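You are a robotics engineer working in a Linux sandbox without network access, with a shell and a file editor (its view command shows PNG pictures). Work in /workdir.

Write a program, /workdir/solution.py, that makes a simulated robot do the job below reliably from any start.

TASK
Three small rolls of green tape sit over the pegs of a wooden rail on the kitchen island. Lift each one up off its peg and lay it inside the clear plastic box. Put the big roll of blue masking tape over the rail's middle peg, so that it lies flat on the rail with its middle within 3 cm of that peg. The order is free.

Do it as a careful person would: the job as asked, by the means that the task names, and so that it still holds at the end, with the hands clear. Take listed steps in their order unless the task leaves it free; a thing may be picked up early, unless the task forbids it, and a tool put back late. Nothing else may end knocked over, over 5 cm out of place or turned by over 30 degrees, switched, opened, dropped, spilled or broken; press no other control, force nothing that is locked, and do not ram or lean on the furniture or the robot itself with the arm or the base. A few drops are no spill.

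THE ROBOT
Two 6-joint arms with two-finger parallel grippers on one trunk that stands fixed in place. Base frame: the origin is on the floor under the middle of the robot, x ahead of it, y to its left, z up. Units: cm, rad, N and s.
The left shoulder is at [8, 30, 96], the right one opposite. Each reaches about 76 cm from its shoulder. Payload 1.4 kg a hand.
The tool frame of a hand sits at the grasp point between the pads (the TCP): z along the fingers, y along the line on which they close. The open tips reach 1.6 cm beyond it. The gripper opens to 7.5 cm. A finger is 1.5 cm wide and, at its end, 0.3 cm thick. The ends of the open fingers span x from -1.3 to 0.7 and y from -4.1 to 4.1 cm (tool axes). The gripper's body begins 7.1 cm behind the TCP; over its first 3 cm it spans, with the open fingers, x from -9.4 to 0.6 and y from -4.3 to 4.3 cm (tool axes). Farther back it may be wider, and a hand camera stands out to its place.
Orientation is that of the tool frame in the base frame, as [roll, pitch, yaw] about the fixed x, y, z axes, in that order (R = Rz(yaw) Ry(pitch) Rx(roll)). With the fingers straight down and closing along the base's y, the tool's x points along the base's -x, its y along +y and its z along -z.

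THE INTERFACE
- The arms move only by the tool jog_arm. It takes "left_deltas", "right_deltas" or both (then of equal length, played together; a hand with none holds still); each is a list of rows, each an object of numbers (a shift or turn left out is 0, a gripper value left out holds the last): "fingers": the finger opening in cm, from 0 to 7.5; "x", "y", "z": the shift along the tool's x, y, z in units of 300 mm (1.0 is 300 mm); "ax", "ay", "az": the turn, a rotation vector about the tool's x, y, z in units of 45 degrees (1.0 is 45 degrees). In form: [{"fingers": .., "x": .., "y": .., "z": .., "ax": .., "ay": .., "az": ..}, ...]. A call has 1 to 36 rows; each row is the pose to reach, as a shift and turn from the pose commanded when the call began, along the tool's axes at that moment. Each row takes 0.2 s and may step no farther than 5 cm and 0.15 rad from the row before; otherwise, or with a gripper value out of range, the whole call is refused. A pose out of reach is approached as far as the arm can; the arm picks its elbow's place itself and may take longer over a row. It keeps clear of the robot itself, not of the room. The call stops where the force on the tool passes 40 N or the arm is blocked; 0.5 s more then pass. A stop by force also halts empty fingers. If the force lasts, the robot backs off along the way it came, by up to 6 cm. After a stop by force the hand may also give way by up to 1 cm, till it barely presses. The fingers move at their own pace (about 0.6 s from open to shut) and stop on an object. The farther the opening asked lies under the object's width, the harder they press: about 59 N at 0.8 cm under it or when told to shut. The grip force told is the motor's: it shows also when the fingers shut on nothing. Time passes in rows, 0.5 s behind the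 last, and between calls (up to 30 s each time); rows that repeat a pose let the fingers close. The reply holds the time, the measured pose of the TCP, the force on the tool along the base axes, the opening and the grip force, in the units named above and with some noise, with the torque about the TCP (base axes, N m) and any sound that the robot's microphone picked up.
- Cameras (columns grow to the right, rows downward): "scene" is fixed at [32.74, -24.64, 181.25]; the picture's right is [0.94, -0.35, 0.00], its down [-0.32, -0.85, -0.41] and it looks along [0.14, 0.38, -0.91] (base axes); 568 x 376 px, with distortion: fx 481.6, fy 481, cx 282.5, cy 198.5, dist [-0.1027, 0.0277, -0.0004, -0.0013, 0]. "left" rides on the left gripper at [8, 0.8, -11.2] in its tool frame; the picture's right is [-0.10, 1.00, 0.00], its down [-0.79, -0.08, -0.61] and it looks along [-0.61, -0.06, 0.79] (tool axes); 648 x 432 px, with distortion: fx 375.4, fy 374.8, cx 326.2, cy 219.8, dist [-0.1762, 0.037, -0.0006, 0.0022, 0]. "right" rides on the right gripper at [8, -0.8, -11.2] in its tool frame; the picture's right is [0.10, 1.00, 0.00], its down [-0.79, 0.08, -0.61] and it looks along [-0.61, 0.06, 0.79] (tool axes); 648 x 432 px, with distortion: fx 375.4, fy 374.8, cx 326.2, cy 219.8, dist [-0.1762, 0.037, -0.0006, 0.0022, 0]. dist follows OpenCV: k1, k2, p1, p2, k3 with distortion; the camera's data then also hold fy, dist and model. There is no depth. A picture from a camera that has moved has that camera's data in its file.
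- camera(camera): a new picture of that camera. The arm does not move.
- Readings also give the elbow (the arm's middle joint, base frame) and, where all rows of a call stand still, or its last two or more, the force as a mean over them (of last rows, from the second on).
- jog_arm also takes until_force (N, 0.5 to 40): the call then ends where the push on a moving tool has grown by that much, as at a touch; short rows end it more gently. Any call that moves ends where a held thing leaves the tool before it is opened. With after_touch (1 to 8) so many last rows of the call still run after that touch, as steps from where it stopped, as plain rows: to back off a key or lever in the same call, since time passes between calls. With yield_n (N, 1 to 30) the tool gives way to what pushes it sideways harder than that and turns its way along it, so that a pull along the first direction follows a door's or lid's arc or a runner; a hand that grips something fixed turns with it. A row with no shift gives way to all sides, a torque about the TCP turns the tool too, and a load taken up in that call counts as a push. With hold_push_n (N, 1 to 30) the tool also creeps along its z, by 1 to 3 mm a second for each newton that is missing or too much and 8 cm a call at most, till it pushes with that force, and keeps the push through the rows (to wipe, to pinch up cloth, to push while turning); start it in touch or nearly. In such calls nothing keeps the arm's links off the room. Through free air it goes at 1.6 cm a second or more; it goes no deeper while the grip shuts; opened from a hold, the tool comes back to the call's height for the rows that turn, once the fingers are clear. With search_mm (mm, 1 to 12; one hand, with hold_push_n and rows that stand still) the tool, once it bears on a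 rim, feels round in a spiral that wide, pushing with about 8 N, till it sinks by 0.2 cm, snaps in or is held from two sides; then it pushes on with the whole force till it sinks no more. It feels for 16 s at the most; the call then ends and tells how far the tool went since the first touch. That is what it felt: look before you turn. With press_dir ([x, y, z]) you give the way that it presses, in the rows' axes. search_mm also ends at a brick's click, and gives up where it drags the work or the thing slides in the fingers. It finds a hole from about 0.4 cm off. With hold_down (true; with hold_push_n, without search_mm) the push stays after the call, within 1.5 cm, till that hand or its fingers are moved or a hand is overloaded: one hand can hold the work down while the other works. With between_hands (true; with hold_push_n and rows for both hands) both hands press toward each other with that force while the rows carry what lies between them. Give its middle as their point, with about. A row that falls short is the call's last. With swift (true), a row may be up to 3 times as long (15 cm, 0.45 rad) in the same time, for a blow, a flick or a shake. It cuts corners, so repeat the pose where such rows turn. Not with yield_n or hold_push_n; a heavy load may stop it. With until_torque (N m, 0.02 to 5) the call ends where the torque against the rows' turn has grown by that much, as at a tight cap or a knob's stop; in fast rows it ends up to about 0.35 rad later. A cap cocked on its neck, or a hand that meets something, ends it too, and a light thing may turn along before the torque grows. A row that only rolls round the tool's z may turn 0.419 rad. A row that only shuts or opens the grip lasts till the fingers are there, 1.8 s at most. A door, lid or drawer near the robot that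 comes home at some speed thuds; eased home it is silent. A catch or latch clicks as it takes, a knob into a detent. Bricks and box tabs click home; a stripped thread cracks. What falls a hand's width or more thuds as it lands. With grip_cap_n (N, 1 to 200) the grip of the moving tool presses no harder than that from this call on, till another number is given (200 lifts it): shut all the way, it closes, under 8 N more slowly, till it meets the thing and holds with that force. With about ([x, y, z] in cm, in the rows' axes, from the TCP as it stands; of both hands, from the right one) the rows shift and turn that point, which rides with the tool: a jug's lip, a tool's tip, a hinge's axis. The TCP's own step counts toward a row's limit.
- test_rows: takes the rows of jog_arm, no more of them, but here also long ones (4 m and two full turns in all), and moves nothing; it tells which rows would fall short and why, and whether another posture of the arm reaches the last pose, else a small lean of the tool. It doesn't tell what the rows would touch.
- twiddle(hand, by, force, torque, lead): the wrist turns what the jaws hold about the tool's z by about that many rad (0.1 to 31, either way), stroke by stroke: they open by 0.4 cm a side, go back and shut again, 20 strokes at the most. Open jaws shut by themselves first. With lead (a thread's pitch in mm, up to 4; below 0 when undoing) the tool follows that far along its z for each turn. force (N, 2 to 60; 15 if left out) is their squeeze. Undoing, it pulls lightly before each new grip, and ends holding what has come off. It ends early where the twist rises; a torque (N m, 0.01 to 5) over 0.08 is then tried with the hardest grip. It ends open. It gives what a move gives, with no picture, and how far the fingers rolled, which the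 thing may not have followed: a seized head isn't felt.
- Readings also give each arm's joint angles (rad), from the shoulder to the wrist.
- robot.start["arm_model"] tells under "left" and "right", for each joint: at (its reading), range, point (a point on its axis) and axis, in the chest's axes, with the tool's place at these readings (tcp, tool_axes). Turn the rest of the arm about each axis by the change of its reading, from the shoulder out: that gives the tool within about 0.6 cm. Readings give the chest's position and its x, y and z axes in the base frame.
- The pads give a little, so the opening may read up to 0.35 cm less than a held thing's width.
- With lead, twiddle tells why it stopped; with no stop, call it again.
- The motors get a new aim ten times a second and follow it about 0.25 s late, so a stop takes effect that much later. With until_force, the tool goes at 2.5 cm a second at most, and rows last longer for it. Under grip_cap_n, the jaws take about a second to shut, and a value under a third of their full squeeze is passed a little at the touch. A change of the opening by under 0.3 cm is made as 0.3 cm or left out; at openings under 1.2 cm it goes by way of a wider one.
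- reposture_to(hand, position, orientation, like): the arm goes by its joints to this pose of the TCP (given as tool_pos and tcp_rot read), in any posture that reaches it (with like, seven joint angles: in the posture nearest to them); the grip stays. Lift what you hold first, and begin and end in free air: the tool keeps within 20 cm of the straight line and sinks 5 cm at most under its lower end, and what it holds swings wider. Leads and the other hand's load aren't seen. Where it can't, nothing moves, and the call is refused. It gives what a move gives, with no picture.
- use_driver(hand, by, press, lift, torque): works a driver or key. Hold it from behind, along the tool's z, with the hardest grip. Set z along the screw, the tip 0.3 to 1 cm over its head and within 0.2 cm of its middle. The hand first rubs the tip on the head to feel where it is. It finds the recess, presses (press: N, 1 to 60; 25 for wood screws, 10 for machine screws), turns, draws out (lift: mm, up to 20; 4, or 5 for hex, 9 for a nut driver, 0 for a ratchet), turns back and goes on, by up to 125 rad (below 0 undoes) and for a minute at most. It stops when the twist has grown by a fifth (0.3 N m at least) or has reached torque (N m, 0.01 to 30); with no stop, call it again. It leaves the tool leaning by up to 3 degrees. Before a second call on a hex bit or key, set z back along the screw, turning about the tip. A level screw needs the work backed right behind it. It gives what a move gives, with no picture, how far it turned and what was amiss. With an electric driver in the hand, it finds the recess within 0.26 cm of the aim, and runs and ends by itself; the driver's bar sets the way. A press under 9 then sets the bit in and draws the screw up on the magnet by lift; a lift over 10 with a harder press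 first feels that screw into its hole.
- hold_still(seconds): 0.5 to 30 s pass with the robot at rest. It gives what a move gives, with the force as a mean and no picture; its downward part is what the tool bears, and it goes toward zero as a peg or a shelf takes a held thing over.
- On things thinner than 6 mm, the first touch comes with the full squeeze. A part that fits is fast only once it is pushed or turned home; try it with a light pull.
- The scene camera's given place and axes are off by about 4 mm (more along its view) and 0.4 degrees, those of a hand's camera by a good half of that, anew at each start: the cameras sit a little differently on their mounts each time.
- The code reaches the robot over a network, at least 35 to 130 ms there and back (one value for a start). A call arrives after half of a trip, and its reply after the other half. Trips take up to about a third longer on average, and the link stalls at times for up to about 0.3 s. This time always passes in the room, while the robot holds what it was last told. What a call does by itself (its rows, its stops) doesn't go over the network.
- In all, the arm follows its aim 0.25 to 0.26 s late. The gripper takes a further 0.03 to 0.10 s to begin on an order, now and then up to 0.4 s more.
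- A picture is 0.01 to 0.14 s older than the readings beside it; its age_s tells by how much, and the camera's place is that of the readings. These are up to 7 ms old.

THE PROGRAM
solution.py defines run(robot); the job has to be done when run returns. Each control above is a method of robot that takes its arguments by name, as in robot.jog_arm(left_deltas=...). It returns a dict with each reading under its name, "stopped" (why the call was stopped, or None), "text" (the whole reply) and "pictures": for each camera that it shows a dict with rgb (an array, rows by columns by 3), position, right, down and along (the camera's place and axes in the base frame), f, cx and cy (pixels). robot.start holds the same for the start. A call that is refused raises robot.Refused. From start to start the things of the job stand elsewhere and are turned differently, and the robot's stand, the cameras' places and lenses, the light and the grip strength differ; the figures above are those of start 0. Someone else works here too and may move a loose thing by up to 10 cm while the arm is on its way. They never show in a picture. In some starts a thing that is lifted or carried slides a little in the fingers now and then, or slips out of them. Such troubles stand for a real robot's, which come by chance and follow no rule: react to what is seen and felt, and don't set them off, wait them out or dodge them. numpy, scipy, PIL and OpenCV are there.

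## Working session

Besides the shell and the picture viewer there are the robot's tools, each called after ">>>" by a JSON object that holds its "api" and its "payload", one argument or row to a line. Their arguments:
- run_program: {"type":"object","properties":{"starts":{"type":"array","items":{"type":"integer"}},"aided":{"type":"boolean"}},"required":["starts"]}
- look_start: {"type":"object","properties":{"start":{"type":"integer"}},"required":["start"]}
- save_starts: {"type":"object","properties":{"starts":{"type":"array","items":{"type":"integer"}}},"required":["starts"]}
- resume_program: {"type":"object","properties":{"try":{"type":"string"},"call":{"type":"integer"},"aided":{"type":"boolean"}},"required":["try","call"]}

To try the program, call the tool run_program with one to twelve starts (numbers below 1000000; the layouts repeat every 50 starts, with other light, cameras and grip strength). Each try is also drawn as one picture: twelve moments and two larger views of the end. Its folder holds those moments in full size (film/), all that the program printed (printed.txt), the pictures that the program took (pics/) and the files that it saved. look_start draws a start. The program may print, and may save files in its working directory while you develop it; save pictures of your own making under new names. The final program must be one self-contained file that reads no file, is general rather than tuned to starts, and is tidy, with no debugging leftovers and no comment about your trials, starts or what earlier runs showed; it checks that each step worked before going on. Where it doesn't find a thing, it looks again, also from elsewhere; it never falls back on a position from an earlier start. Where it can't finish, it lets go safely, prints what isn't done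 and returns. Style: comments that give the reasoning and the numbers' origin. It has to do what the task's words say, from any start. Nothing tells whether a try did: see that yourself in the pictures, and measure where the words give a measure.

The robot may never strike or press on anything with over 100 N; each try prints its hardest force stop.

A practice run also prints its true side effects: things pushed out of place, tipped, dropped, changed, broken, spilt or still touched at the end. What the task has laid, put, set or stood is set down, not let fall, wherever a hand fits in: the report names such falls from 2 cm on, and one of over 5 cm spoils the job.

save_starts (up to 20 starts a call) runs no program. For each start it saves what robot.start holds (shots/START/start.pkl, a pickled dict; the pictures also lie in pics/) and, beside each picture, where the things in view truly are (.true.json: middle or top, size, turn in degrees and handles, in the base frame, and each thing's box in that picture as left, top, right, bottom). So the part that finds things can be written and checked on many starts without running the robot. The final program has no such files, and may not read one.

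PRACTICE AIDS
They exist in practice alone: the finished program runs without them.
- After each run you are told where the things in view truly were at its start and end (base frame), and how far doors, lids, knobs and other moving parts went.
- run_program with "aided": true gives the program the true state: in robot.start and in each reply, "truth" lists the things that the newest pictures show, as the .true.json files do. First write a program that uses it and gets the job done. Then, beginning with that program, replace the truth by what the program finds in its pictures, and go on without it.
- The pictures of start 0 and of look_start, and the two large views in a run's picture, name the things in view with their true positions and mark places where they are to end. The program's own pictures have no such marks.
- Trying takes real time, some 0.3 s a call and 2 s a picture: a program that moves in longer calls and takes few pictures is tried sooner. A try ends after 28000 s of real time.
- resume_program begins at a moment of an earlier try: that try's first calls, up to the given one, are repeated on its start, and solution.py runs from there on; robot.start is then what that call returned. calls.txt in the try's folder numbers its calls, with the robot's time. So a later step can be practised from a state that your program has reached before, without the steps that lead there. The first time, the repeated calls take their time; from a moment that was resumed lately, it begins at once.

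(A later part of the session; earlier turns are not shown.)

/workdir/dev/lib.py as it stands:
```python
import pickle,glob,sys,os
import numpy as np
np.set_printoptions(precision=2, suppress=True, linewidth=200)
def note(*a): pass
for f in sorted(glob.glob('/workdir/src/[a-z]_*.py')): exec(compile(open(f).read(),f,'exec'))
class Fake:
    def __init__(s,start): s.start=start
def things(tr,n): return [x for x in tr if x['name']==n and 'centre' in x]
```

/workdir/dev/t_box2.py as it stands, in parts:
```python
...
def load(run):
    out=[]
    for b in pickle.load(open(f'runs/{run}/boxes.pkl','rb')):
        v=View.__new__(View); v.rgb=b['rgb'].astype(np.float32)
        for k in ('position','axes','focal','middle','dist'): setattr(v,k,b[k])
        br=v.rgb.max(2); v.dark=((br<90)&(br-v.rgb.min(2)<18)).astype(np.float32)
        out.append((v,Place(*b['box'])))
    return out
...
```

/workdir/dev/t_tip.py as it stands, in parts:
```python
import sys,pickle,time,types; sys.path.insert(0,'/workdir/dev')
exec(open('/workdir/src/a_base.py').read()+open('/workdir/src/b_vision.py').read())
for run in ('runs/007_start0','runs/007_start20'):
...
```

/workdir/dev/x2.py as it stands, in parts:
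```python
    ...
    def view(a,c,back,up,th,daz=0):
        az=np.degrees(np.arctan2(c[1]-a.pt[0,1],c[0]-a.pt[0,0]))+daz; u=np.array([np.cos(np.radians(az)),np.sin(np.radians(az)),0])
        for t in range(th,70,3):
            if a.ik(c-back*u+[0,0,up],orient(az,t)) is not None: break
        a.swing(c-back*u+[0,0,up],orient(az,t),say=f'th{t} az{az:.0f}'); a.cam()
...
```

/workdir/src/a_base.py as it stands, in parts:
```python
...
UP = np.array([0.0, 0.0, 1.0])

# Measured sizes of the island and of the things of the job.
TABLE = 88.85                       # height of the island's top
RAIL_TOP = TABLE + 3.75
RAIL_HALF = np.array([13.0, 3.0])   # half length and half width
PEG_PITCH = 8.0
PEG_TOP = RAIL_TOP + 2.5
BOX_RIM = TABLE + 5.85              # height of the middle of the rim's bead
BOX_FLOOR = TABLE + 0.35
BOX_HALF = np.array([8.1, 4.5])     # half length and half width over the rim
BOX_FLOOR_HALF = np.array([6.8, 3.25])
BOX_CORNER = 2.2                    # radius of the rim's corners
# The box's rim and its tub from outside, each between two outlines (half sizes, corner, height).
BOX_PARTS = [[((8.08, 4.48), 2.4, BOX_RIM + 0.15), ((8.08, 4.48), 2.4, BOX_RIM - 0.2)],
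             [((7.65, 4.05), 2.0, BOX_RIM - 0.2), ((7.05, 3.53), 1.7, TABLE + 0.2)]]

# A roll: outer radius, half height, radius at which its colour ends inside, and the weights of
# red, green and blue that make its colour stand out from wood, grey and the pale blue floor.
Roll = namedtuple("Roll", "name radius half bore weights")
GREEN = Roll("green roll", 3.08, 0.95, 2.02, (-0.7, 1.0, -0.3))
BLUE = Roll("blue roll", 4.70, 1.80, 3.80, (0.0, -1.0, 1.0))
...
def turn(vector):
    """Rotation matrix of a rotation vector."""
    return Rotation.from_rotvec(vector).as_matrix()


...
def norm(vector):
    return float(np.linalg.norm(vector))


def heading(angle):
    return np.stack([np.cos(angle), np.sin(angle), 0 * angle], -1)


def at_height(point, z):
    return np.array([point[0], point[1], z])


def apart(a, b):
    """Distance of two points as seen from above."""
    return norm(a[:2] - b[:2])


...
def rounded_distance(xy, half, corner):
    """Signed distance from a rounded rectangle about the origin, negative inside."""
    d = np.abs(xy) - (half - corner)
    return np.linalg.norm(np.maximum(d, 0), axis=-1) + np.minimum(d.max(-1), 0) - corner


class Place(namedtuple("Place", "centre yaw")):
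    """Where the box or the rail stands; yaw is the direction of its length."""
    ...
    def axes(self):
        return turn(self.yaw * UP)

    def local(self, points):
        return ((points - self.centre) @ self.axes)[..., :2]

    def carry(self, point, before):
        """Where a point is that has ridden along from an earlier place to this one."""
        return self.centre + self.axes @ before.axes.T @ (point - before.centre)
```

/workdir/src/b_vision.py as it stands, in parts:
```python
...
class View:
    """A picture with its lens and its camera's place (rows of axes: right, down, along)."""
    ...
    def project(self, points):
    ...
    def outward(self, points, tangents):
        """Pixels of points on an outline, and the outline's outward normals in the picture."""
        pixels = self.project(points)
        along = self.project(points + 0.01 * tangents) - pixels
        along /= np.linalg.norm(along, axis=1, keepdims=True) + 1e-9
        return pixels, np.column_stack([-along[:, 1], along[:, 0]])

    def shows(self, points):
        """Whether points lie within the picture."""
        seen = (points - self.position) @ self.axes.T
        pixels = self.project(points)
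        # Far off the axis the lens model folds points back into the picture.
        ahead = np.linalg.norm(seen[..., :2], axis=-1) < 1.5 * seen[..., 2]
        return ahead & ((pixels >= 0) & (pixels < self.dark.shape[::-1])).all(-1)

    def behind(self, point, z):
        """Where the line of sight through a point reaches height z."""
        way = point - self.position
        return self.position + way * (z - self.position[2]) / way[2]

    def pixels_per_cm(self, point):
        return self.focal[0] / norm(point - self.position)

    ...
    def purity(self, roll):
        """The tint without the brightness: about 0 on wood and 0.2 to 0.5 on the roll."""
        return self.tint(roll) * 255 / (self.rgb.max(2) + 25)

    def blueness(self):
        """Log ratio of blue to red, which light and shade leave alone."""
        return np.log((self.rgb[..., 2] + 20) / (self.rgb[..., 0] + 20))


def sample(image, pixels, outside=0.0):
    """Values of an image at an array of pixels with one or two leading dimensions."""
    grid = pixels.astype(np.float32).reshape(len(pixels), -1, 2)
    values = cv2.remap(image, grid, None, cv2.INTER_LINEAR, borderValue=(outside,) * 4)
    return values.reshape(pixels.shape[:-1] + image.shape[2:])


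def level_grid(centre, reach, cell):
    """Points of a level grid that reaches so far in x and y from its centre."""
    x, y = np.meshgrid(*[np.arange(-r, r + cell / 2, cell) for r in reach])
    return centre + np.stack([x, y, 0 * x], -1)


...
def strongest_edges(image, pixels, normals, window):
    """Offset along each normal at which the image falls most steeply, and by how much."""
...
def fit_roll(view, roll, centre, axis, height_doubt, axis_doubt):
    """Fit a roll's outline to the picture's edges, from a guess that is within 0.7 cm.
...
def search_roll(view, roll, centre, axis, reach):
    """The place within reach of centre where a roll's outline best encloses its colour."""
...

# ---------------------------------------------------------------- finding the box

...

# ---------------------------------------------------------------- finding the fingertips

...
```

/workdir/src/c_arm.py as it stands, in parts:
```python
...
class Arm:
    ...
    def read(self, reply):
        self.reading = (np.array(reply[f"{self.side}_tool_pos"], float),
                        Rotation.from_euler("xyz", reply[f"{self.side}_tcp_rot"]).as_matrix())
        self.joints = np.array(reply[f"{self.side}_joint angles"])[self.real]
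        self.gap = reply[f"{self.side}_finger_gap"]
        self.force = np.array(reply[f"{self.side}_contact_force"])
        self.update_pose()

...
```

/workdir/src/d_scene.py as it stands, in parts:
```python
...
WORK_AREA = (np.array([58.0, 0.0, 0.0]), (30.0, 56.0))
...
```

View /workdir/out/m.png

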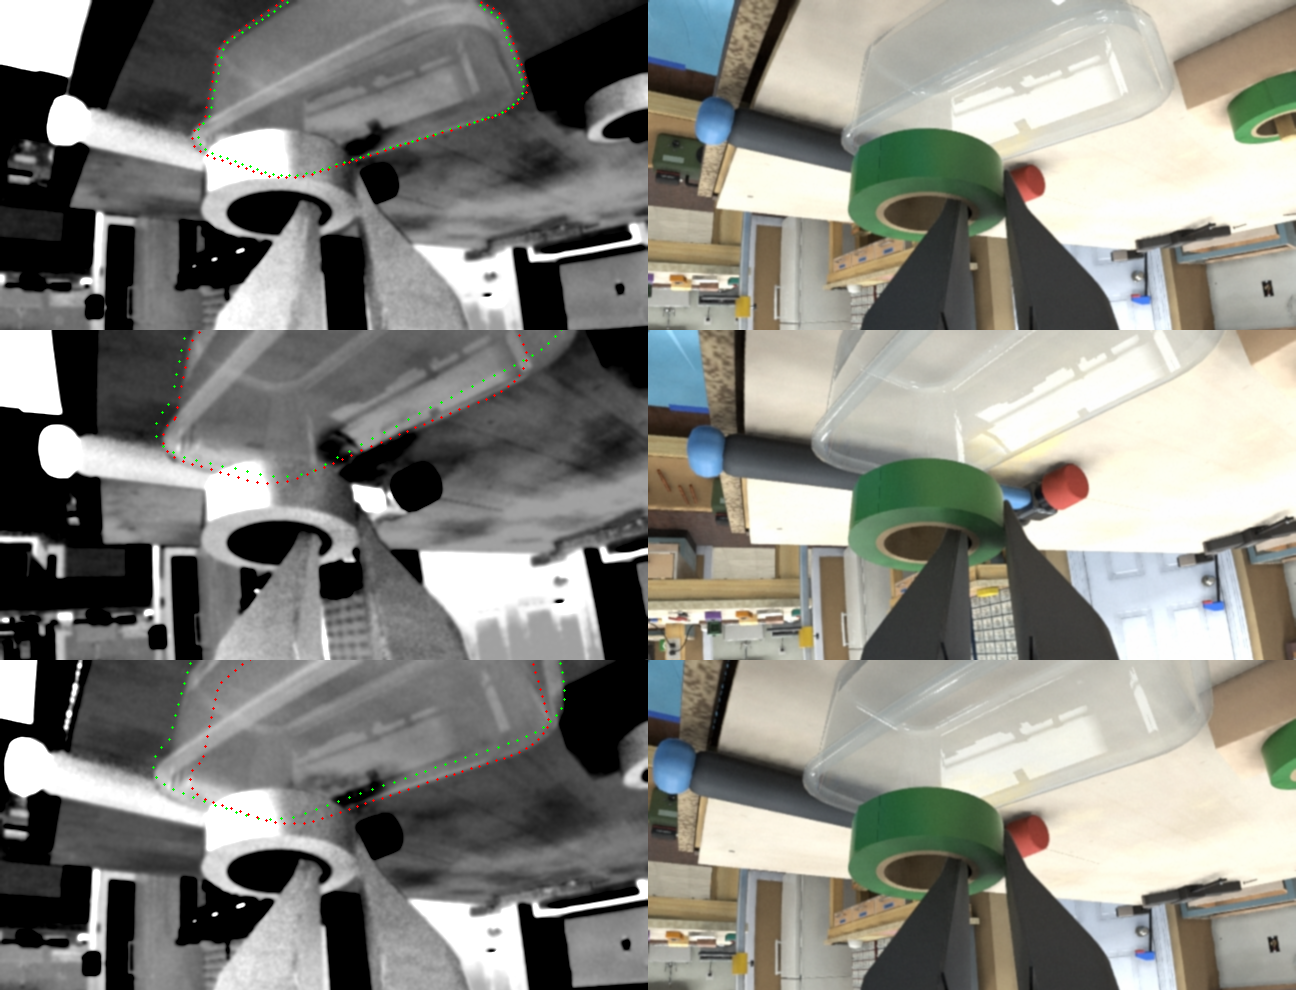

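```bash
cd /workdir && cat dev/kin.py | head -30; cat > dev/v_rail.py <<'E'
exec(open('/workdir/dev/lib.py').read())
import json
ims=[]
for i in (0,3,7,12,21,33):
    st=pickle.load(open(f'shots/{i}/start.pkl','rb')); v=View(st['pictures']['scene'])
    tr=json.load(open(glob.glob(f'shots/{i}/pics/*scene.true.json')[0]))['things']
    r=things(tr,'dowelled rail')[0]; c=np.array(r['centre']); px=v.project(c).astype(int)
    crop=v.rgb[max(0,px[1]-75):px[1]+75,px[0]-53:px[0]+53]; crop=cv2.resize(crop,(212,300),interpolation=cv2.INTER_CUBIC)
    L=np.log(np.maximum(crop,0)+20); row=[np.clip(crop,0,255)[...,::-1].astype(np.uint8)]
    for m,g in ((L[...,0]-L[...,1],2000),(L[...,0]-L[...,2],1000)):
        row.append(cv2.cvtColor(np.clip((m-np.median(m))*g+80,0,255).astype(np.uint8),cv2.COLOR_GRAY2BGR))
    ims.append(np.vstack(row))
cv2.imwrite('out/m.png',np.hstack(ims))
E
python3 dev/v_rail.py
```

```text
import numpy as np, pickle, json
from scipy.spatial.transform import Rotation as Rot
def rotv(v): return Rot.from_rotvec(v).as_matrix()
class Kin:
    def __init__(s,m,chest):
        idx=[i for i in range(7) if np.linalg.norm(m['axis'][i])>0.5]
        s.idx=idx
        s.q0=np.array(m['at'])[idx]; s.rng=np.array(m['range'])[idx]
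        s.pt=np.array(m['point'])[idx]+chest; s.ax=np.array(m['axis'])[idx]
        s.ax/=np.linalg.norm(s.ax,axis=1)[:,None]
        s.p=np.array(m['tcp'])+chest; s.R=np.array(m['tool_axes']).T
    def fk(s,q):
        R=np.eye(3);t=np.zeros(3);P=[];A=[]
        for a,p,d in zip(s.ax,s.pt,q-s.q0):
            P.append(R@p+t);A.append(R@a)
            Q=rotv(a*d); t=t+R@(p-Q@p); R=R@Q
        return R@s.p+t,R@s.R,np.array(P),np.array(A)
    def ik(s,p,R,q=None,n=60):
        if q is None:
            q=np.array([0,1.0,1.0,0.5,1.57,0.]); az=np.arctan2(p[1]-s.pt[0,1],p[0]-s.pt[0,0]); q[0]=az*s.ax[0,2]
        for i in range(n):
            pp,RR,P,A=s.fk(q)
            e=np.r_[p-pp,20*Rot.from_matrix(R@RR.T).as_rotvec()]
            if np.linalg.norm(e)<0.02: return q
            J=np.vstack([np.cross(A,pp-P).T,20*A.T])
            dq=np.linalg.solve(J.T@J+0.5*np.eye(6),J.T@e)
            dq*=min(1,0.4/np.abs(dq).max())
            q=np.clip(q+dq,s.rng[:,0],s.rng[:,1])
        return None
def orient(az,th):
```

View /workdir/out/m.png

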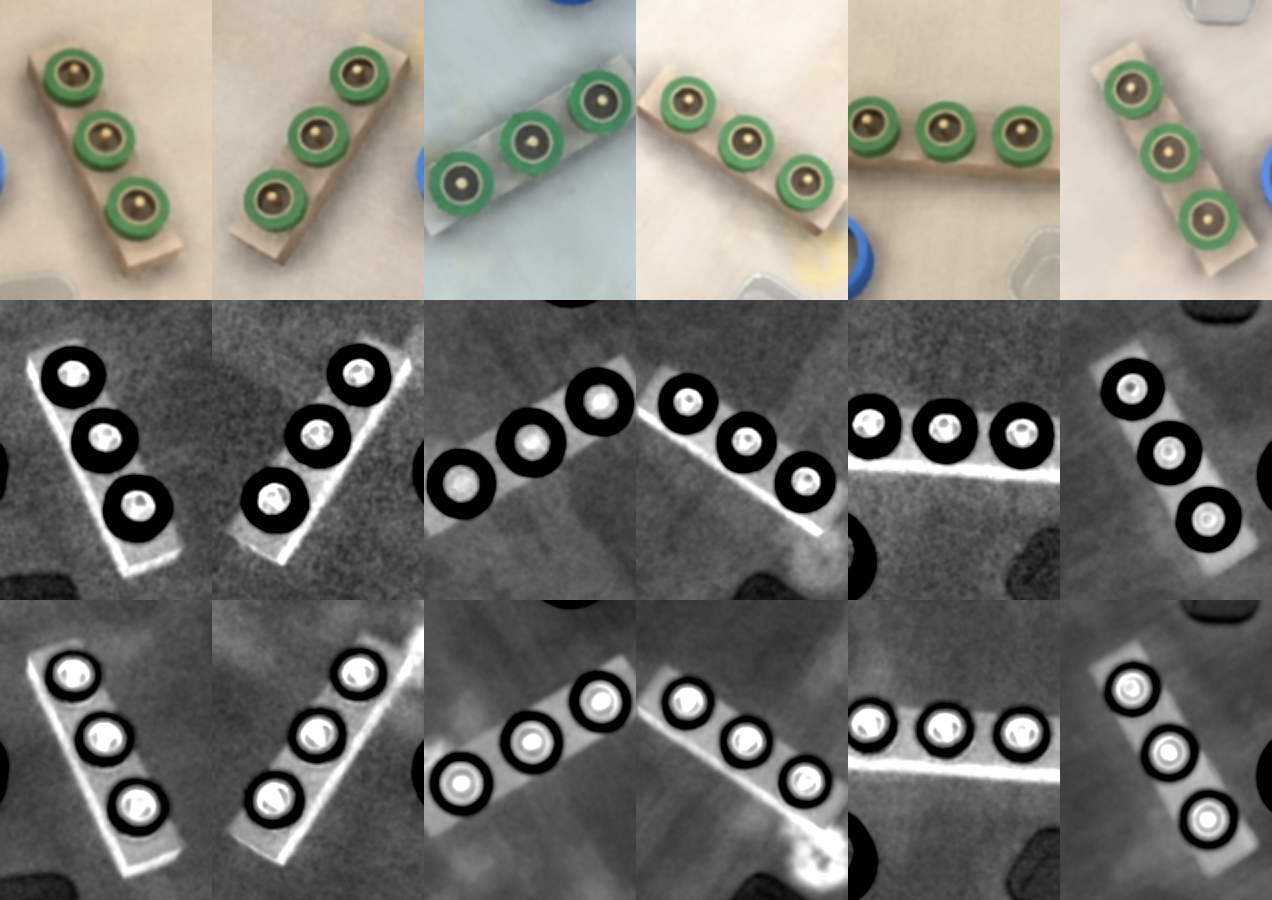

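```bash
cd /workdir && python3 - <<'E'
import re
a=open('src/a_base.py').read()
old=a[a.index('# Measured sizes of the island'):a.index('# A roll: outer radius')]
new='''# Measured sizes of the island and of the things of the job.
TABLE = 88.85                       # height of the island's top
PEG_PITCH = 8.0
PEG_TOP = TABLE + 6.5
BOX_FLOOR = TABLE + 0.35
BOX_FLOOR_HALF = np.array([6.8, 3.25])

# The box and the rail: half length and half width, corner radius and height of the top; their
# parts, each between two such outlines; and the weights of the logs of red, green and blue that
# come out about 0.05 higher on the thing than on the island, in light and shade alike.
Shape = namedtuple("Shape", "name half corner top parts weights")
BOX = Shape("box", np.array([8.1, 4.5]), 2.2, TABLE + 5.85,
            [[((8.08, 4.48), 2.4, TABLE + 6.0), ((8.08, 4.48), 2.4, TABLE + 5.65)],
             [((7.65, 4.05), 2.0, TABLE + 5.65), ((7.05, 3.53), 1.7, TABLE + 0.2)]], (-1, 0, 1))
RAIL = Shape("rail", np.array([13.0, 3.0]), 0.1, TABLE + 3.75,
             [[((13.0, 3.0), 0.1, TABLE + 3.75), ((13.0, 3.0), 0.1, TABLE)]], (1, -1, 0))

'''
a=a.replace(old,new)
open('src/a_base.py','w').write(a)

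b=open('src/b_vision.py').read()
b=b.replace('''    def blueness(self):
        """Log ratio of blue to red, which light and shade leave alone."""
        return np.log((self.rgb[..., 2] + 20) / (self.rgb[..., 0] + 20))
''','''    def cast(self, shape):
        """The faint colour cast of the box or the rail."""
        return np.log(self.rgb + 20) @ np.array(shape.weights, np.float32)
''')
old=b[b.index('# ---------------------------------------------------------------- finding the box'):b.index('# ---------------------------------------------------------------- finding the fingertips')]
new='''# ---------------------------------------------------------------- finding the box and the rail

def rounded_outline(half, corner, count):
    """Evenly spaced points and outward normals of a level rounded rectangle about the origin."""
    angles = np.linspace(0, 2 * np.pi, 2000, endpoint=False) + 1e-3
    normals = heading(np.r_[angles, angles[0]])
    points = np.sign(normals) * np.r_[np.subtract(half, corner), 0] + corner * normals
    length = np.r_[0, np.cumsum(np.linalg.norm(np.diff(points, axis=0), axis=1))]
    marks = (np.arange(count) + 0.5) * length[-1] / count
    return along_line(points, length, marks), along_line(normals, length, marks)


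def along_line(points, length, marks):
    return np.column_stack([np.interp(marks, length, values) for values in points.T])


def search_shape(view, shape, region, count=3):
    """The best matches of the outline of a shape's top within a region (centre, reach).

    A match scores by the share of the outline along which the shape's cast rises inward; far
    stronger edges belong to other things.
    """
    cell, margin = 0.3, norm(shape.half) + 0.6
    half = int(round(margin / cell))
    grid = level_grid(at_height(region[0], shape.top), np.add(region[1], margin), cell)
    blur = max(0.1, 0.4 * cell * view.pixels_per_cm(grid.mean((0, 1))))
    top = sample(cv2.GaussianBlur(view.cast(shape), (0, 0), blur), view.project(grid), np.nan)
    top[~view.shows(grid)] = np.nan
    slope = np.gradient(cv2.GaussianBlur(top, (0, 0), 0.17 / cell), cell)
    slope = np.nan_to_num(np.dstack(slope[::-1]))
    steep = np.linalg.norm(slope, axis=2, keepdims=True)
    field = (slope / np.hypot(steep, 0.025) / (1 + (steep / 0.25) ** 2)).astype(np.float32)
    points, normals = rounded_outline(shape.half, shape.corner, 160)
    matches = []
    for yaw in np.radians(np.arange(0, 180, 3)):
        rotation = turn(yaw * UP)
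        cells = np.round(points @ rotation.T / cell).astype(int) + half
        template = np.zeros((2 * half + 1, 2 * half + 1, 2), np.float32)
        np.add.at(template, (cells[:, 1], cells[:, 0]), -(normals @ rotation.T)[:, :2])
        _, score, _, (i, j) = cv2.minMaxLoc(cv2.matchTemplate(field, template, cv2.TM_CCORR))
        matches.append((score, Place(grid[j + half, i + half], yaw)))
    return [place for _, place in sorted(matches, key=lambda match: -match[0])[:count]]


def silhouette(view, shape, place, count=100):
    """Points (in the shape's own axes) on its silhouette, their pixels and outward normals."""
    def flatten(points):
        seen = (place.to_room(points) - view.position) @ view.axes.T
        return (seen[:, :2] / np.maximum(seen[:, 2:], 1.0)).astype(np.float32)

    hulls = []
    for part in shape.parts:
        points = np.vstack([rounded_outline(half, corner, 200)[0] + (z - shape.top) * UP
                            for half, corner, z in part])
        order = cv2.convexHull(flatten(points), returnPoints=False).ravel()
        hulls.append(points[np.r_[order[::-1], order[-1]]])
    points, tangents = [], []
    for hull in hulls:
        length = np.r_[0, np.cumsum(np.linalg.norm(np.diff(flatten(hull), axis=0), axis=1))]
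        marks = (np.arange(count) + 0.5) * length[-1] / count
        here, ahead = (along_line(hull, length, marks + step) for step in (0, 0.4 * marks[0]))
        covers = [flatten(other) for other in hulls if other is not hull]
        bare = [all(cv2.pointPolygonTest(cover, spot, False) < 0 for cover in covers)
                for spot in flatten(here).tolist()]
        points.append(here[bare])
        tangents.append((ahead - here)[bare])
    points = np.vstack(points)
    return (points, *view.outward(place.to_room(points), np.vstack(tangents) @ place.axes.T))


def clear_of_things(view):
    """Where a picture shows neither the robot nor a roll, nor their blurred edges."""
    hidden = (view.dark > 0.5) | (view.purity(GREEN) > 0.08) | (view.purity(BLUE) > 0.15)
    return 1 - cv2.dilate(hidden.astype(np.float32), np.ones((7, 7), np.uint8))


def nudge_shape(view, shape, guess, reach, swing):
    """The place within reach and swing of a guess at which a shape's silhouette fits best."""
    scale = view.pixels_per_cm(guess.centre)
    clear = clear_of_things(view)
    cast, weight = (cv2.GaussianBlur(image, (0, 0), max(0.6, 0.1 * scale))
                    for image in (view.cast(shape) * clear, clear))
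    cast /= weight + 1e-6
    shifts = level_grid(np.zeros(3), (reach, reach), 0.25).reshape(-1, 1, 3)
    best = (-np.inf, guess)
    for yaw in guess.yaw + np.linspace(-swing, swing, 2 * int(swing / 0.03) + 1):
        turned = Place(guess.centre, yaw)
        points, _, normals = silhouette(view, shape, turned, 60)
        pixels = view.project(turned.to_room(points) + shifts)
        inner, outer = (pixels + way * max(1.5, 0.25 * scale) * normals for way in (-1, 1))
        rise = sample(cast, inner) - sample(cast, outer)
        votes = rise / np.hypot(rise, 0.025) / (1 + (rise / 0.2) ** 2)
        score = (votes * sample(clear, inner) * sample(clear, outer)).mean(1)
        if score.max() > best[0]:
            best = (score.max(), Place(guess.centre + shifts[score.argmax(), 0], yaw))
    return best[1]


def fit_shape(view, shape, guess, height_doubt):
    """Fit a shape's silhouette to the picture's edges, from a guess that is within 0.6 cm.

    Returns the share of the unhidden silhouette that lies on an edge, and the place.
    """
    scale = view.pixels_per_cm(guess.centre)
    cast = cv2.GaussianBlur(view.cast(shape), (0, 0), max(0.5, 0.07 * scale))
    clear = clear_of_things(view)
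    state = np.zeros(4)                                  # shift and turn from the guess

    def place(s):
        return Place(guess.centre + s[:3], guess.yaw + s[3])

    for reach in (0.7, 0.45, 0.3, 0.3):
        points, pixels, out = silhouette(view, shape, place(state))
        offsets, falls = strongest_edges(cast, pixels, out, max(2.0, round(reach * scale)))
        edges = pixels + offsets[:, None] * out
        free = sample(clear, pixels) * sample(clear, edges) > 0.5
        good = free & (falls > 0.008) & (falls < 0.15)
        if good.sum() < 20:
            return 0.0, guess

        def misfit(s):
            moved = view.project(place(s).to_room(points))
            return ((moved - edges) * out).sum(1)[good] / max(0.6, 0.07 * scale)

        for _ in range(3):
            weight = 1 / np.sqrt(1 + (misfit(state) * 0.3 / reach) ** 2)
            state = least_squares(lambda s: np.r_[weight * misfit(s), s[:2], s[2] / height_doubt],
                                  state, max_nfev=4).x
    on_edge = (np.abs(misfit(state)) < 1.5).sum()
    return float(on_edge / max(free.sum(), 0.4 * len(points))), place(state)


def best_shape(view, shape, guesses, height_doubt):
    return max((fit_shape(view, shape, guess, height_doubt) for guess in guesses),
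               key=lambda fit: fit[0])


'''
b=b.replace(old,new)
open('src/b_vision.py','w').write(b)
a=open('src/a_base.py').read()
a=a.replace('''    def carry(self, point, before):''','''    def to_room(self, points):
        return self.centre + points @ self.axes.T

    def carry(self, point, before):''')
open('src/a_base.py','w').write(a)
E
sed -i 's/RAIL_TOP/RAIL.top/g; s/RAIL_HALF/RAIL.half/g; s/BOX_RIM/BOX.top/g; s/BOX_HALF/BOX.half/g; s/BOX_CORNER/BOX.corner/g' src/[c-f]_*.py
cat > dev/t_rail.py <<'E'
exec(open('/workdir/dev/lib.py').read())
import json,time
t0=time.time()
for i in range(int(sys.argv[1]),60,2):
    st=pickle.load(open(f'shots/{i}/start.pkl','rb')); v=View(st['pictures']['scene'])
    tr=json.load(open(glob.glob(f'shots/{i}/pics/*scene.true.json')[0]))['things']
    r=things(tr,'dowelled rail')[0]; c=np.array(r['centre'])
    g=[fit_roll(v,GREEN,np.array(x['centre']),UP,.01,.001) for x in things(tr,'insulating tape')]
    g=[search_roll(v,GREEN,x.centre,UP,1.5) for x in g]
    g=np.mean([fit_roll(v,GREEN,v.behind(x,RAIL.top+.95),UP,.01,.001).centre for x in g],0)
    c=search_shape(v,RAIL,WORK_AREA); s,p=best_shape(v,RAIL,[nudge_shape(v,RAIL,x,1.5,.06) for x in c],.01)
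    print(i,'%.2f'%s,(p.centre-g)[:2],'%.1f'%(np.degrees(p.yaw)-90),'raw',(c[0].centre-g)[:2],end=' | ' if i%4<2 else '\n')
print(time.time()-t0)
E
export OMP_NUM_THREADS=1; python3 dev/t_rail.py 0 > out/a.txt & python3 dev/t_rail.py 1; wait; cat out/a.txt
```

```text
1 0.96 [-0.06  0.04] -0.1 raw [-1.05  0.19] | 3 0.90 [0.04 0.03] 0.3 raw [-1.12  0.19]
5 0.76 [-0.07 -0.03] -0.2 raw [-1.71  0.04] | 7 0.00 [-14.44 -41.97] -93.4 raw [-12.94 -41.22]
9 0.00 [-26.21  -6.75] 3.4 raw [-27.71  -7.25] | 11 0.00 [-0.26 58.8 ] 80.6 raw [ 0.99 57.8 ]
13 0.00 [-25.55 -21.6 ] 0.0 raw [-27.05 -21.6 ] | 15 0.00 [-11.48 -64.95] -90.0 raw [-12.23 -65.7 ]
17 0.00 [-10.01  22.14] -86.6 raw [-10.01  23.64] | 19 0.76 [-26.98  -6.75] 0.2 raw [-26.61  -7.  ]
21 0.91 [-28.29 -11.04] 0.0 raw [-35.13  -4.96] | 23 0.99 [ 0.01 -0.03] -0.0 raw [-1.08 -0.12]
25 0.65 [-28.01  18.68] 0.1 raw [-17.67 -47.6 ] | 27 0.88 [-27.85  -3.3 ] -0.0 raw [-27.39  -1.85]
29 0.93 [-0.    0.05] 0.1 raw [-26.95  -7.96] | 31 0.96 [-27.88 -15.37] 0.1 raw [-28.05 -14.5 ]
33 0.00 [-11.41 -41.28] -90.0 raw [-11.16 -40.03] | 35 0.88 [-28.31   7.49] 0.1 raw [-27.96   7.32]
37 0.93 [-26.89  22.83] -0.1 raw [-25.6   24.54] | 39 0.82 [-0.02  0.13] -0.6 raw [-1.01  0.16]
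41 0.95 [-27.15 -11.79] 0.2 raw [-26.2  -10.43] | 43 0.00 [-25.92 -11.9 ] -3.4 raw [-26.92 -12.9 ]
45 0.97 [ 0.01 -0.03] 0.1 raw [-1.19 -0.1 ] | 47 0.00 [-26.42   4.55] -1.7 raw [-27.67   3.3 ]
49 0.54 [-28.59 -52.69] -56.9 raw [  0.44 -39.72] | 51 0.41 [ -9.45 -31.1 ] -90.6 raw [ -7.58 -29.91]
53 0.00 [-35.01   7.64] -3.4 raw [-33.51   9.14] | 55 0.77 [-27.11 -16.73] 0.3 raw [-26.34 -18.06]
57 0.00 [-12.29 -39.19] -90.0 raw [-12.29 -39.94] | 59 0.00 [ -2.46 -51.39] 83.6 raw [ -1.46 -52.39]
21.474852800369263
0 0.60 [-27.36 -16.5 ] 0.1 raw [-26.9  -16.65] | 2 0.83 [ 0.   -0.01] 0.2 raw [-27.35 -15.87]
4 0.00 [-11.52 -41.82] -86.6 raw [-12.02 -40.32] | 6 0.00 [-12.32 -41.15] -86.6 raw [-11.57 -40.4 ]
8 0.00 [-12.02 -42.04] -90.0 raw [-10.77 -40.54] | 10 0.00 [-12.36 -39.65] -86.6 raw [-12.86 -40.65]
12 0.84 [-0.04 -0.02] 0.4 raw [-1.04  0.02] | 14 0.00 [-12.9  -40.63] 90.4 raw [-13.4  -40.38]
16 0.00 [ 5.29 39.62] -93.4 raw [ 6.79 41.12] | 18 0.72 [-28.53   5.02] 0.1 raw [-28.14   2.43]
20 0.97 [-0.   -0.02] -0.2 raw [-1.18 -0.5 ] | 22 0.93 [-0.07  0.18] 0.3 raw [-1.25  0.17]
24 0.78 [-27.86 -19.15] 0.1 raw [-27.6  -21.21] | 26 0.88 [-0.01 -0.06] 0.1 raw [-1.28 -0.04]
28 0.97 [ 0.03 -0.06] 0.2 raw [-1.08 -1.58] | 30 0.97 [-0.05  0.03] -0.0 raw [-1.19  0.17]
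32 0.00 [-13.48 -38.93] -86.6 raw [-13.23 -39.68] | 34 0.81 [-0.06  0.38] -0.2 raw [ -5.34 -49.94]
36 0.98 [-0.01 -0.07] 0.2 raw [-1.18 -0.13] | 38 0.21 [-11.86 -42.47] -87.2 raw [-27.75 -21.44]
40 0.00 [-4.49 30.27] -90.0 raw [-5.99 30.77] | 42 0.82 [ 0.1  -0.08] 0.1 raw [-2.52 24.54]
44 0.00 [-25.63 -13.34] -1.7 raw [-27.13 -14.59] | 46 0.00 [-20.21  23.71] -60.4 raw [-18.71  25.21]
48 0.00 [-20.73 -50.09] -1.7 raw [-20.98 -50.34] | 50 0.00 [-11.76 -41.19] 83.6 raw [-11.51 -39.69]
52 0.68 [-27.01  19.86] -0.0 raw [-25.98  21.56] | 54 0.00 [-25.5  -23.14] -3.4 raw [-27.   -21.89]
56 0.26 [-20.79 -22.05] 0.3 raw [-21.9  -22.35] | 58 0.95 [-0.03 -0.04] -0.0 raw [-27.66 -21.72]
21.32328200340271
```

```bash
cd /workdir && python3 - <<'E'
b=open('src/b_vision.py').read()
old=b[b.index('def search_shape('):b.index('def silhouette(')]
new='''def best_match(field, grid, template_at):
    """Place on a grid at which a template, made for each direction in turn, fits a field best."""
    best = (-np.inf, None)
    for yaw in np.radians(np.arange(0, 180, 3)):
        template = template_at(yaw).astype(np.float32)
        _, score, _, (i, j) = cv2.minMaxLoc(cv2.matchTemplate(field, template, cv2.TM_CCORR))
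        if score > best[0]:
            best = (score, Place(grid[j + len(template) // 2, i + len(template) // 2], yaw))
    return best[1]


def cast_from_above(view, shape, region, cell):
    """A grid at the height of a shape's top, and the cast that the picture shows on it."""
    grid = level_grid(at_height(region[0], shape.top), np.add(region[1], shape.half[0]), cell)
    blur = max(0.1, 0.4 * cell * view.pixels_per_cm(grid.mean((0, 1))))
    cast = sample(cv2.GaussianBlur(view.cast(shape), (0, 0), blur), view.project(grid), np.nan)
    cast[~view.shows(grid)] = np.nan
    return grid, cv2.GaussianBlur(cast, (0, 0), 0.17 / cell)


def search_box(view, region):
    """Roughly where the box is in a region (centre, reach): the cast rises inward all along
    its rim. Far stronger edges belong to other things."""
    cell, half = 0.3, 33
    grid, cast = cast_from_above(view, BOX, region, cell)
    slope = np.nan_to_num(np.dstack(np.gradient(cast, cell)[::-1]))
    steep = np.linalg.norm(slope, axis=2, keepdims=True)
    field = slope / np.hypot(steep, 0.025) / (1 + (steep / 0.25) ** 2)
    points, normals = rounded_outline(BOX.half, BOX.corner, 160)

    def template_at(yaw):
        cells = np.round(points @ turn(-yaw * UP) / cell).astype(int) + half
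        template = np.zeros((2 * half + 1, 2 * half + 1, 2))
        np.add.at(template, (cells[:, 1], cells[:, 0]), -(normals @ turn(-yaw * UP))[:, :2])
        return template

    return best_match(field.astype(np.float32), grid, template_at)


def search_rail(view, region):
    """Roughly where the rail is in a region: a bar that is a little redder than the island,
    or hidden by green rolls, with bare island all round it."""
    cell = 0.5
    grid, cast = cast_from_above(view, RAIL, region, cell)
    cast = np.nan_to_num(cast - np.nanmedian(cast[np.abs(cast) < 0.3]), nan=-1.0)
    green = sample(view.purity(GREEN), view.project(grid)) > 0.05
    field = np.dstack([((cast > 0.018) & (cast < 0.2)) | green, np.abs(cast) < 0.018])
    spots = level_grid(np.zeros(3), (17, 17), cell)

    def template_at(yaw):
        outside = rounded_distance(Place(np.zeros(3), yaw).local(spots), RAIL.half, RAIL.corner)
        return np.dstack([outside < 0, (outside > 1.0) & (outside < 3.0)])

    return best_match(field.astype(np.float32), grid, template_at)


'''
b=b.replace(old,new)
open('src/b_vision.py','w').write(b)
t=open('dev/t_rail.py').read()
t=t.replace("c=search_shape(v,RAIL,WORK_AREA);","c=[search_rail(v,WORK_AREA)];").replace("1.5,.06","2,.1")
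open('dev/t_rail.py','w').write(t)
E
export OMP_NUM_THREADS=1; python3 dev/t_rail.py 0 > out/a.txt & python3 dev/t_rail.py 1; wait; cat out/a.txt
```

```text
1 0.94 [-0.06  0.04] -0.1 raw [-0.7   0.03] | 3 0.87 [0.04 0.04] 0.3 raw [-0.48  0.53]
5 0.71 [-0.07 -0.03] -0.2 raw [-1.67 -0.22] | 7 0.81 [-0.   -0.07] 0.1 raw [-0.1  -0.08]
9 0.92 [ 0.   -0.03] -0.1 raw [-0.56  0.19] | 11 0.67 [-0.15 -0.11] -0.3 raw [ 0.03 -0.26]
13 0.93 [0.03 0.11] 0.2 raw [-0.51 -1.15] | 15 0.77 [-0.08  0.05] -0.0 raw [-0.29  0.94]
17 0.85 [-0.07 -0.06] 0.5 raw [ 0.03 -0.92] | 19 0.42 [ 2.87 -1.23] 1.2 raw [ 2.83 -1.75]
21 0.79 [-0.04 -0.18] -0.1 raw [-1.49 -0.42] | 23 0.99 [ 0.01 -0.03] -0.0 raw [-0.44 -0.28]
25 0.44 [-3.5   0.53] -2.0 raw [-4.63  0.45] | 27 0.36 [-0.58 -0.22] 4.6 raw [-3.45 -0.61]
29 0.94 [-0.    0.05] 0.1 raw [-0.51  0.29] | 31 0.92 [-0.04 -0.11] 0.5 raw [-0.71 -0.66]
33 0.84 [-0.    0.12] 0.5 raw [ 0.18 -0.38] | 35 0.82 [-0.02 -0.09] 0.2 raw [-0.92  0.06]
37 0.82 [0.14 0.12] 0.2 raw [2.54 3.78] | 39 0.87 [-0.01  0.12] -0.6 raw [-0.17  0.2 ]
41 0.66 [ 0.12 -0.12] -0.2 raw [ 0.24 -0.99] | 43 0.96 [-0.04 -0.1 ] 0.1 raw [-0.37 -0.46]
45 0.99 [ 0.   -0.03] 0.1 raw [-1.05  0.04] | 47 0.94 [ 0.02 -0.02] -0.5 raw [-0.63  0.04]
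49 0.91 [0.04 0.08] -0.2 raw [-1.62  0.02] | 51 0.98 [-0.04  0.01] 0.3 raw [-0.34  0.23]
53 0.95 [-0.02 -0.02] 0.0 raw [-0.57 -0.02] | 55 0.18 [ -0.63 -14.3 ] -69.2 raw [ -1.1  -14.02]
57 0.96 [-0.07  0.07] 0.2 raw [-0.25  0.5 ] | 59 0.93 [-0.03  0.13] -0.2 raw [-0.42  0.35]
14.077146530151367
0 0.97 [-0.02  0.02] 0.3 raw [-0.56 -0.81] | 2 0.83 [-0. -0.] 0.2 raw [-1.91  0.37]
4 0.83 [-0.04  0.13] 0.3 raw [-0.28  0.02] | 6 0.86 [-0.09 -0.02] 0.1 raw [0.07 0.34]
8 0.79 [ 0.12 -0.13] 0.0 raw [ 0.17 -0.2 ] | 10 0.71 [-0.06 -0.05] 0.5 raw [-0.32  0.7 ]
12 0.84 [-0.04 -0.  ] 0.3 raw [-0.4   0.16] | 14 0.82 [-0.09  0.06] -0.5 raw [-0.26 -0.03]
16 0.63 [ 0.1 -0. ] -0.3 raw [-0.17 -1.14] | 18 0.82 [0.   0.08] -0.1 raw [-0.5   0.07]
20 0.97 [-0.01 -0.01] -0.2 raw [-0.74 -0.46] | 22 0.93 [-0.07  0.18] 0.3 raw [-0.41 -0.39]
24 0.82 [-0.07 -0.03] 0.0 raw [-1.16  0.13] | 26 0.86 [ 0.   -0.02] 0.0 raw [-0.94 -0.3 ]
28 0.95 [ 0.02 -0.05] 0.2 raw [-0.44 -1.04] | 30 0.97 [-0.05  0.04] -0.0 raw [-0.74  0.21]
32 0.93 [0.01 0.06] -0.0 raw [-0.49 -0.44] | 34 0.28 [-1.42  0.65] -7.6 raw [-2.9  2.1]
36 0.96 [-0.03 -0.07] 0.2 raw [-0.43 -0.19] | 38 0.81 [ 0.01 -0.05] 1.2 raw [-0.91 -0.2 ]
40 0.84 [-0.1  -0.07] -0.6 raw [-0.55 -0.69] | 42 0.85 [ 0.09 -0.12] 0.2 raw [ 0.12 -0.62]
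44 0.91 [ 0.01 -0.11] 0.1 raw [-0.49 -0.54] | 46 0.87 [-0.07 -0.06] 0.3 raw [-0.47 -0.45]
48 0.85 [ 0.16 -0.13] -0.1 raw [0.76 0.3 ] | 50 0.83 [-0.11  0.1 ] 0.2 raw [-0.16  0.75]
52 0.74 [ 0.04 -0.07] 0.5 raw [-0.14 -0.1 ] | 54 0.85 [-0.07 -0.11] 0.5 raw [-0.86 -0.45]
56 0.74 [-0.08 -0.1 ] 0.9 raw [-0.15 -0.81] | 58 0.97 [-0.03 -0.05] 0.1 raw [-0.72 -0.68]
14.16769528388977
```

```bash
cd /workdir && python3 - <<'E'
b=open('src/b_vision.py').read()
old=b[b.index("    cast = np.nan_to_num(cast - np.nanmedian"):b.index("    spots = level_grid(np.zeros(3), (17, 17), cell)")]
new='''    # In steps of 0.002, against the median of the 20 cm round about, since the light isn't even.
    cast = np.clip(128 + 500 * np.nan_to_num(cast - np.nanmedian(cast), nan=-1), 0, 255)
    cast = (cast - cv2.medianBlur(cast.astype(np.uint8), 41)) / 500
    green = sample(view.purity(GREEN), view.project(grid)) > 0.05
    field = np.dstack([((cast > 0.015) & (cast < 0.2)) | green, np.abs(cast) < 0.015])
'''
b=b.replace(old,new)
open('src/b_vision.py','w').write(b)
t=open('dev/t_rail.py').read()
t=t.replace("    print(i,","    if s<.72 or apart(p.centre,g)>.3 or apart(c[0].centre,g)>1.7: print(i,").replace(",end=' | ' if i%4<2 else '\\n'","")
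open('dev/t_rail.py','w').write(t)
E
export OMP_NUM_THREADS=1; python3 dev/t_rail.py 0 > out/a.txt & python3 dev/t_rail.py 1; wait; cat out/a.txt; sed -i 's/(0,3,7,12,21,33)/(19,25,27,34,55,16)/' dev/v_rail.py; python3 dev/v_rail.py
```

```text
1 0.00 [12.55 39.03] -89.7 raw [14.3  41.03]
3 0.00 [ 22.52 -47.97] -74.2 raw [ 22.02 -49.97]
5 0.00 [18.83 28.28] -66.0 raw [18.33 30.28]
7 0.00 [-6.1  55.42] 48.0 raw [-4.1  56.42]
9 0.00 [-4.81 45.94] 66.3 raw [-5.56 47.19]
11 0.00 [ 3.78 46.49] -80.2 raw [ 5.53 47.74]
13 0.00 [ 9.99 25.6 ] 62.2 raw [11.99 27.35]
15 0.00 [-30.29  27.44] -71.7 raw [-28.29  29.44]
17 0.00 [-10.97  32.33] 66.3 raw [-12.47  34.08]
19 0.00 [-28.17  18.25] -71.7 raw [-26.17  20.25]
21 0.00 [14.51 31.83] -60.3 raw [16.01 33.58]
23 0.00 [-26.94  21.22] -71.7 raw [-24.94  23.22]
25 0.00 [-7.38 54.7 ] 60.3 raw [-6.13 55.95]
27 0.00 [15.05 29.14] -60.3 raw [17.05 30.39]
29 0.00 [-5.76 44.79] 60.3 raw [-4.01 45.79]
31 0.00 [12.79 23.34] 66.3 raw [13.29 25.34]
33 0.00 [ 15.18 -66.88] 89.7 raw [ 14.68 -68.88]
35 0.00 [14.83 44.81] -60.3 raw [13.08 45.56]
37 0.00 [-32.46  62.28] 42.3 raw [-30.46  64.28]
39 0.00 [-12.17 -54.05] -86.7 raw [-12.17 -54.8 ]
41 0.00 [ 5.99 30.51] -60.3 raw [ 6.24 32.01]
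43 0.00 [-20.37  23.54] -71.7 raw [-18.37  25.54]
45 0.00 [ 0.7  48.54] -60.3 raw [ 2.45 50.54]
47 0.00 [-3.13 51.29] 62.2 raw [-1.13 52.04]
49 0.00 [  1.88 -49.73] -60.3 raw [  3.88 -51.48]
51 0.00 [ 21.41 -53.77] 89.7 raw [ 22.16 -55.77]
53 0.00 [-4.82 50.48] -60.3 raw [-4.07 52.48]
55 0.00 [ 0.15 30.98] -60.3 raw [-1.6  32.98]
57 0.00 [ 18.5  -44.25] 87.8 raw [ 18.75 -46.  ]
59 0.00 [ 14.33 -54.9 ] -60.3 raw [ 12.58 -56.65]
13.82869815826416
0 0.00 [17.44 33.19] -66.0 raw [17.94 35.19]
2 0.00 [ 10.84 -56.13] -78.3 raw [ 10.59 -57.63]
6 0.00 [-28.93  33.84] -71.7 raw [-26.93  35.84]
8 0.00 [-23.83  23.3 ] -71.7 raw [-21.83  25.3 ]
10 0.00 [15.43 53.2 ] -60.3 raw [15.18 54.7 ]
12 0.00 [-14.9   51.66] 60.3 raw [-13.9   53.66]
14 0.00 [ 10.24 -46.53] -84.0 raw [  8.74 -48.53]
16 0.00 [25.08 26.86] -62.2 raw [24.33 28.86]
18 0.00 [ -1.   -55.43] -71.7 raw [  1.   -53.43]
20 0.00 [-1.49 34.54] 60.3 raw [-3.24 36.54]
24 0.00 [-0.91 39.63] 77.7 raw [-0.66 41.63]
26 0.00 [-3.19 47.7 ] 60.3 raw [-2.94 49.7 ]
28 0.00 [16.06 28.71] 60.3 raw [18.06 29.96]
30 0.00 [13.26 23.21] 69.8 raw [14.76 24.71]
32 0.00 [ -2.49 -56.69] -71.7 raw [ -0.99 -58.44]
34 0.00 [ 13.6 -45.9] -62.2 raw [ 14.6 -47.9]
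36 0.00 [  9.07 -49.19] 64.1 raw [  9.07 -51.19]
40 0.00 [-0.55 40.31] 60.3 raw [-0.55 42.31]
42 0.00 [-31.38  16.38] -71.7 raw [-29.38  18.38]
44 0.00 [-0.99 27.46] -60.3 raw [-2.99 29.46]
46 0.00 [-34.47  17.05] -71.7 raw [-32.47  19.05]
48 0.00 [-15.74  30.8 ] 80.2 raw [-16.74  32.3 ]
50 0.00 [ 19.84 -62.5 ] 90.8 raw [ 18.84 -63.75]
52 0.00 [-13.14  44.15] 67.9 raw [-15.14  45.9 ]
54 0.00 [-19.86  34.55] -71.7 raw [-17.86  36.55]
56 0.00 [-3.65 29.69] -60.3 raw [-1.65 31.69]
58 0.00 [ 0.03 25.57] -60.3 raw [ 0.28 27.32]
13.804099082946777
```

View /workdir/out/m.png

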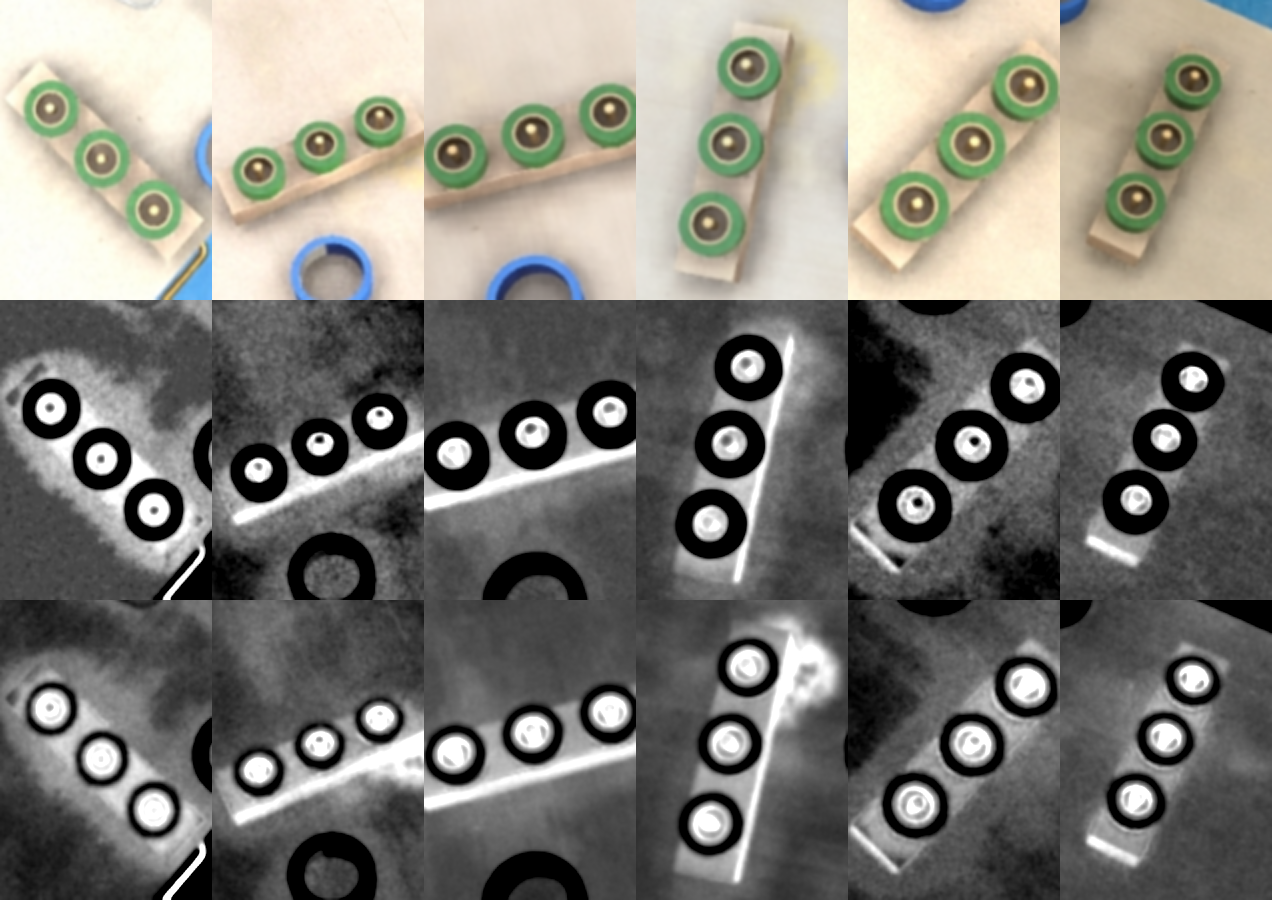

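```bash
cd /workdir && ls runs; for r in runs/01[0-2]*; do echo $r $(ls $r/pics/*scene.png | xargs -n1 basename | cut -c1-3); done; cat runs/012_start21/pics/006_scene.json | head -c 700
```

```text
002_start1
005_start0
006_start0
007_start0
007_start20
008_start13
009_start18
010_start10
010_start11
010_start18
010_start2
010_start4
010_start5
010_start6
010_start8
011_start21
012_start0
012_start21
runs/010_start10 000 041
runs/010_start11 000 044
runs/010_start18 000 044
runs/010_start2 000 045
runs/010_start4 000 039
runs/010_start5 000 044
runs/010_start6 000 041
runs/010_start8 000 040
runs/011_start21 000 006 043
runs/012_start0 000 006 049 071 094 115 136 157 177 214
runs/012_start21 000 006 045 087 124 165 198 236 263
{"position": [20.18, -1.05, 186.09], "right": [0.0723, -0.9974, 0.0], "down": [-0.9561, -0.0693, -0.2848], "along": [0.2841, 0.0206, -0.9586], "f": 480.1, "cx": 282.5, "cy": 198.5, "fy": 479.5, "dist": [-0.1027, 0.0277, -0.0004, -0.0013, 0], "model": "radial", "age_s": 0.031}
```

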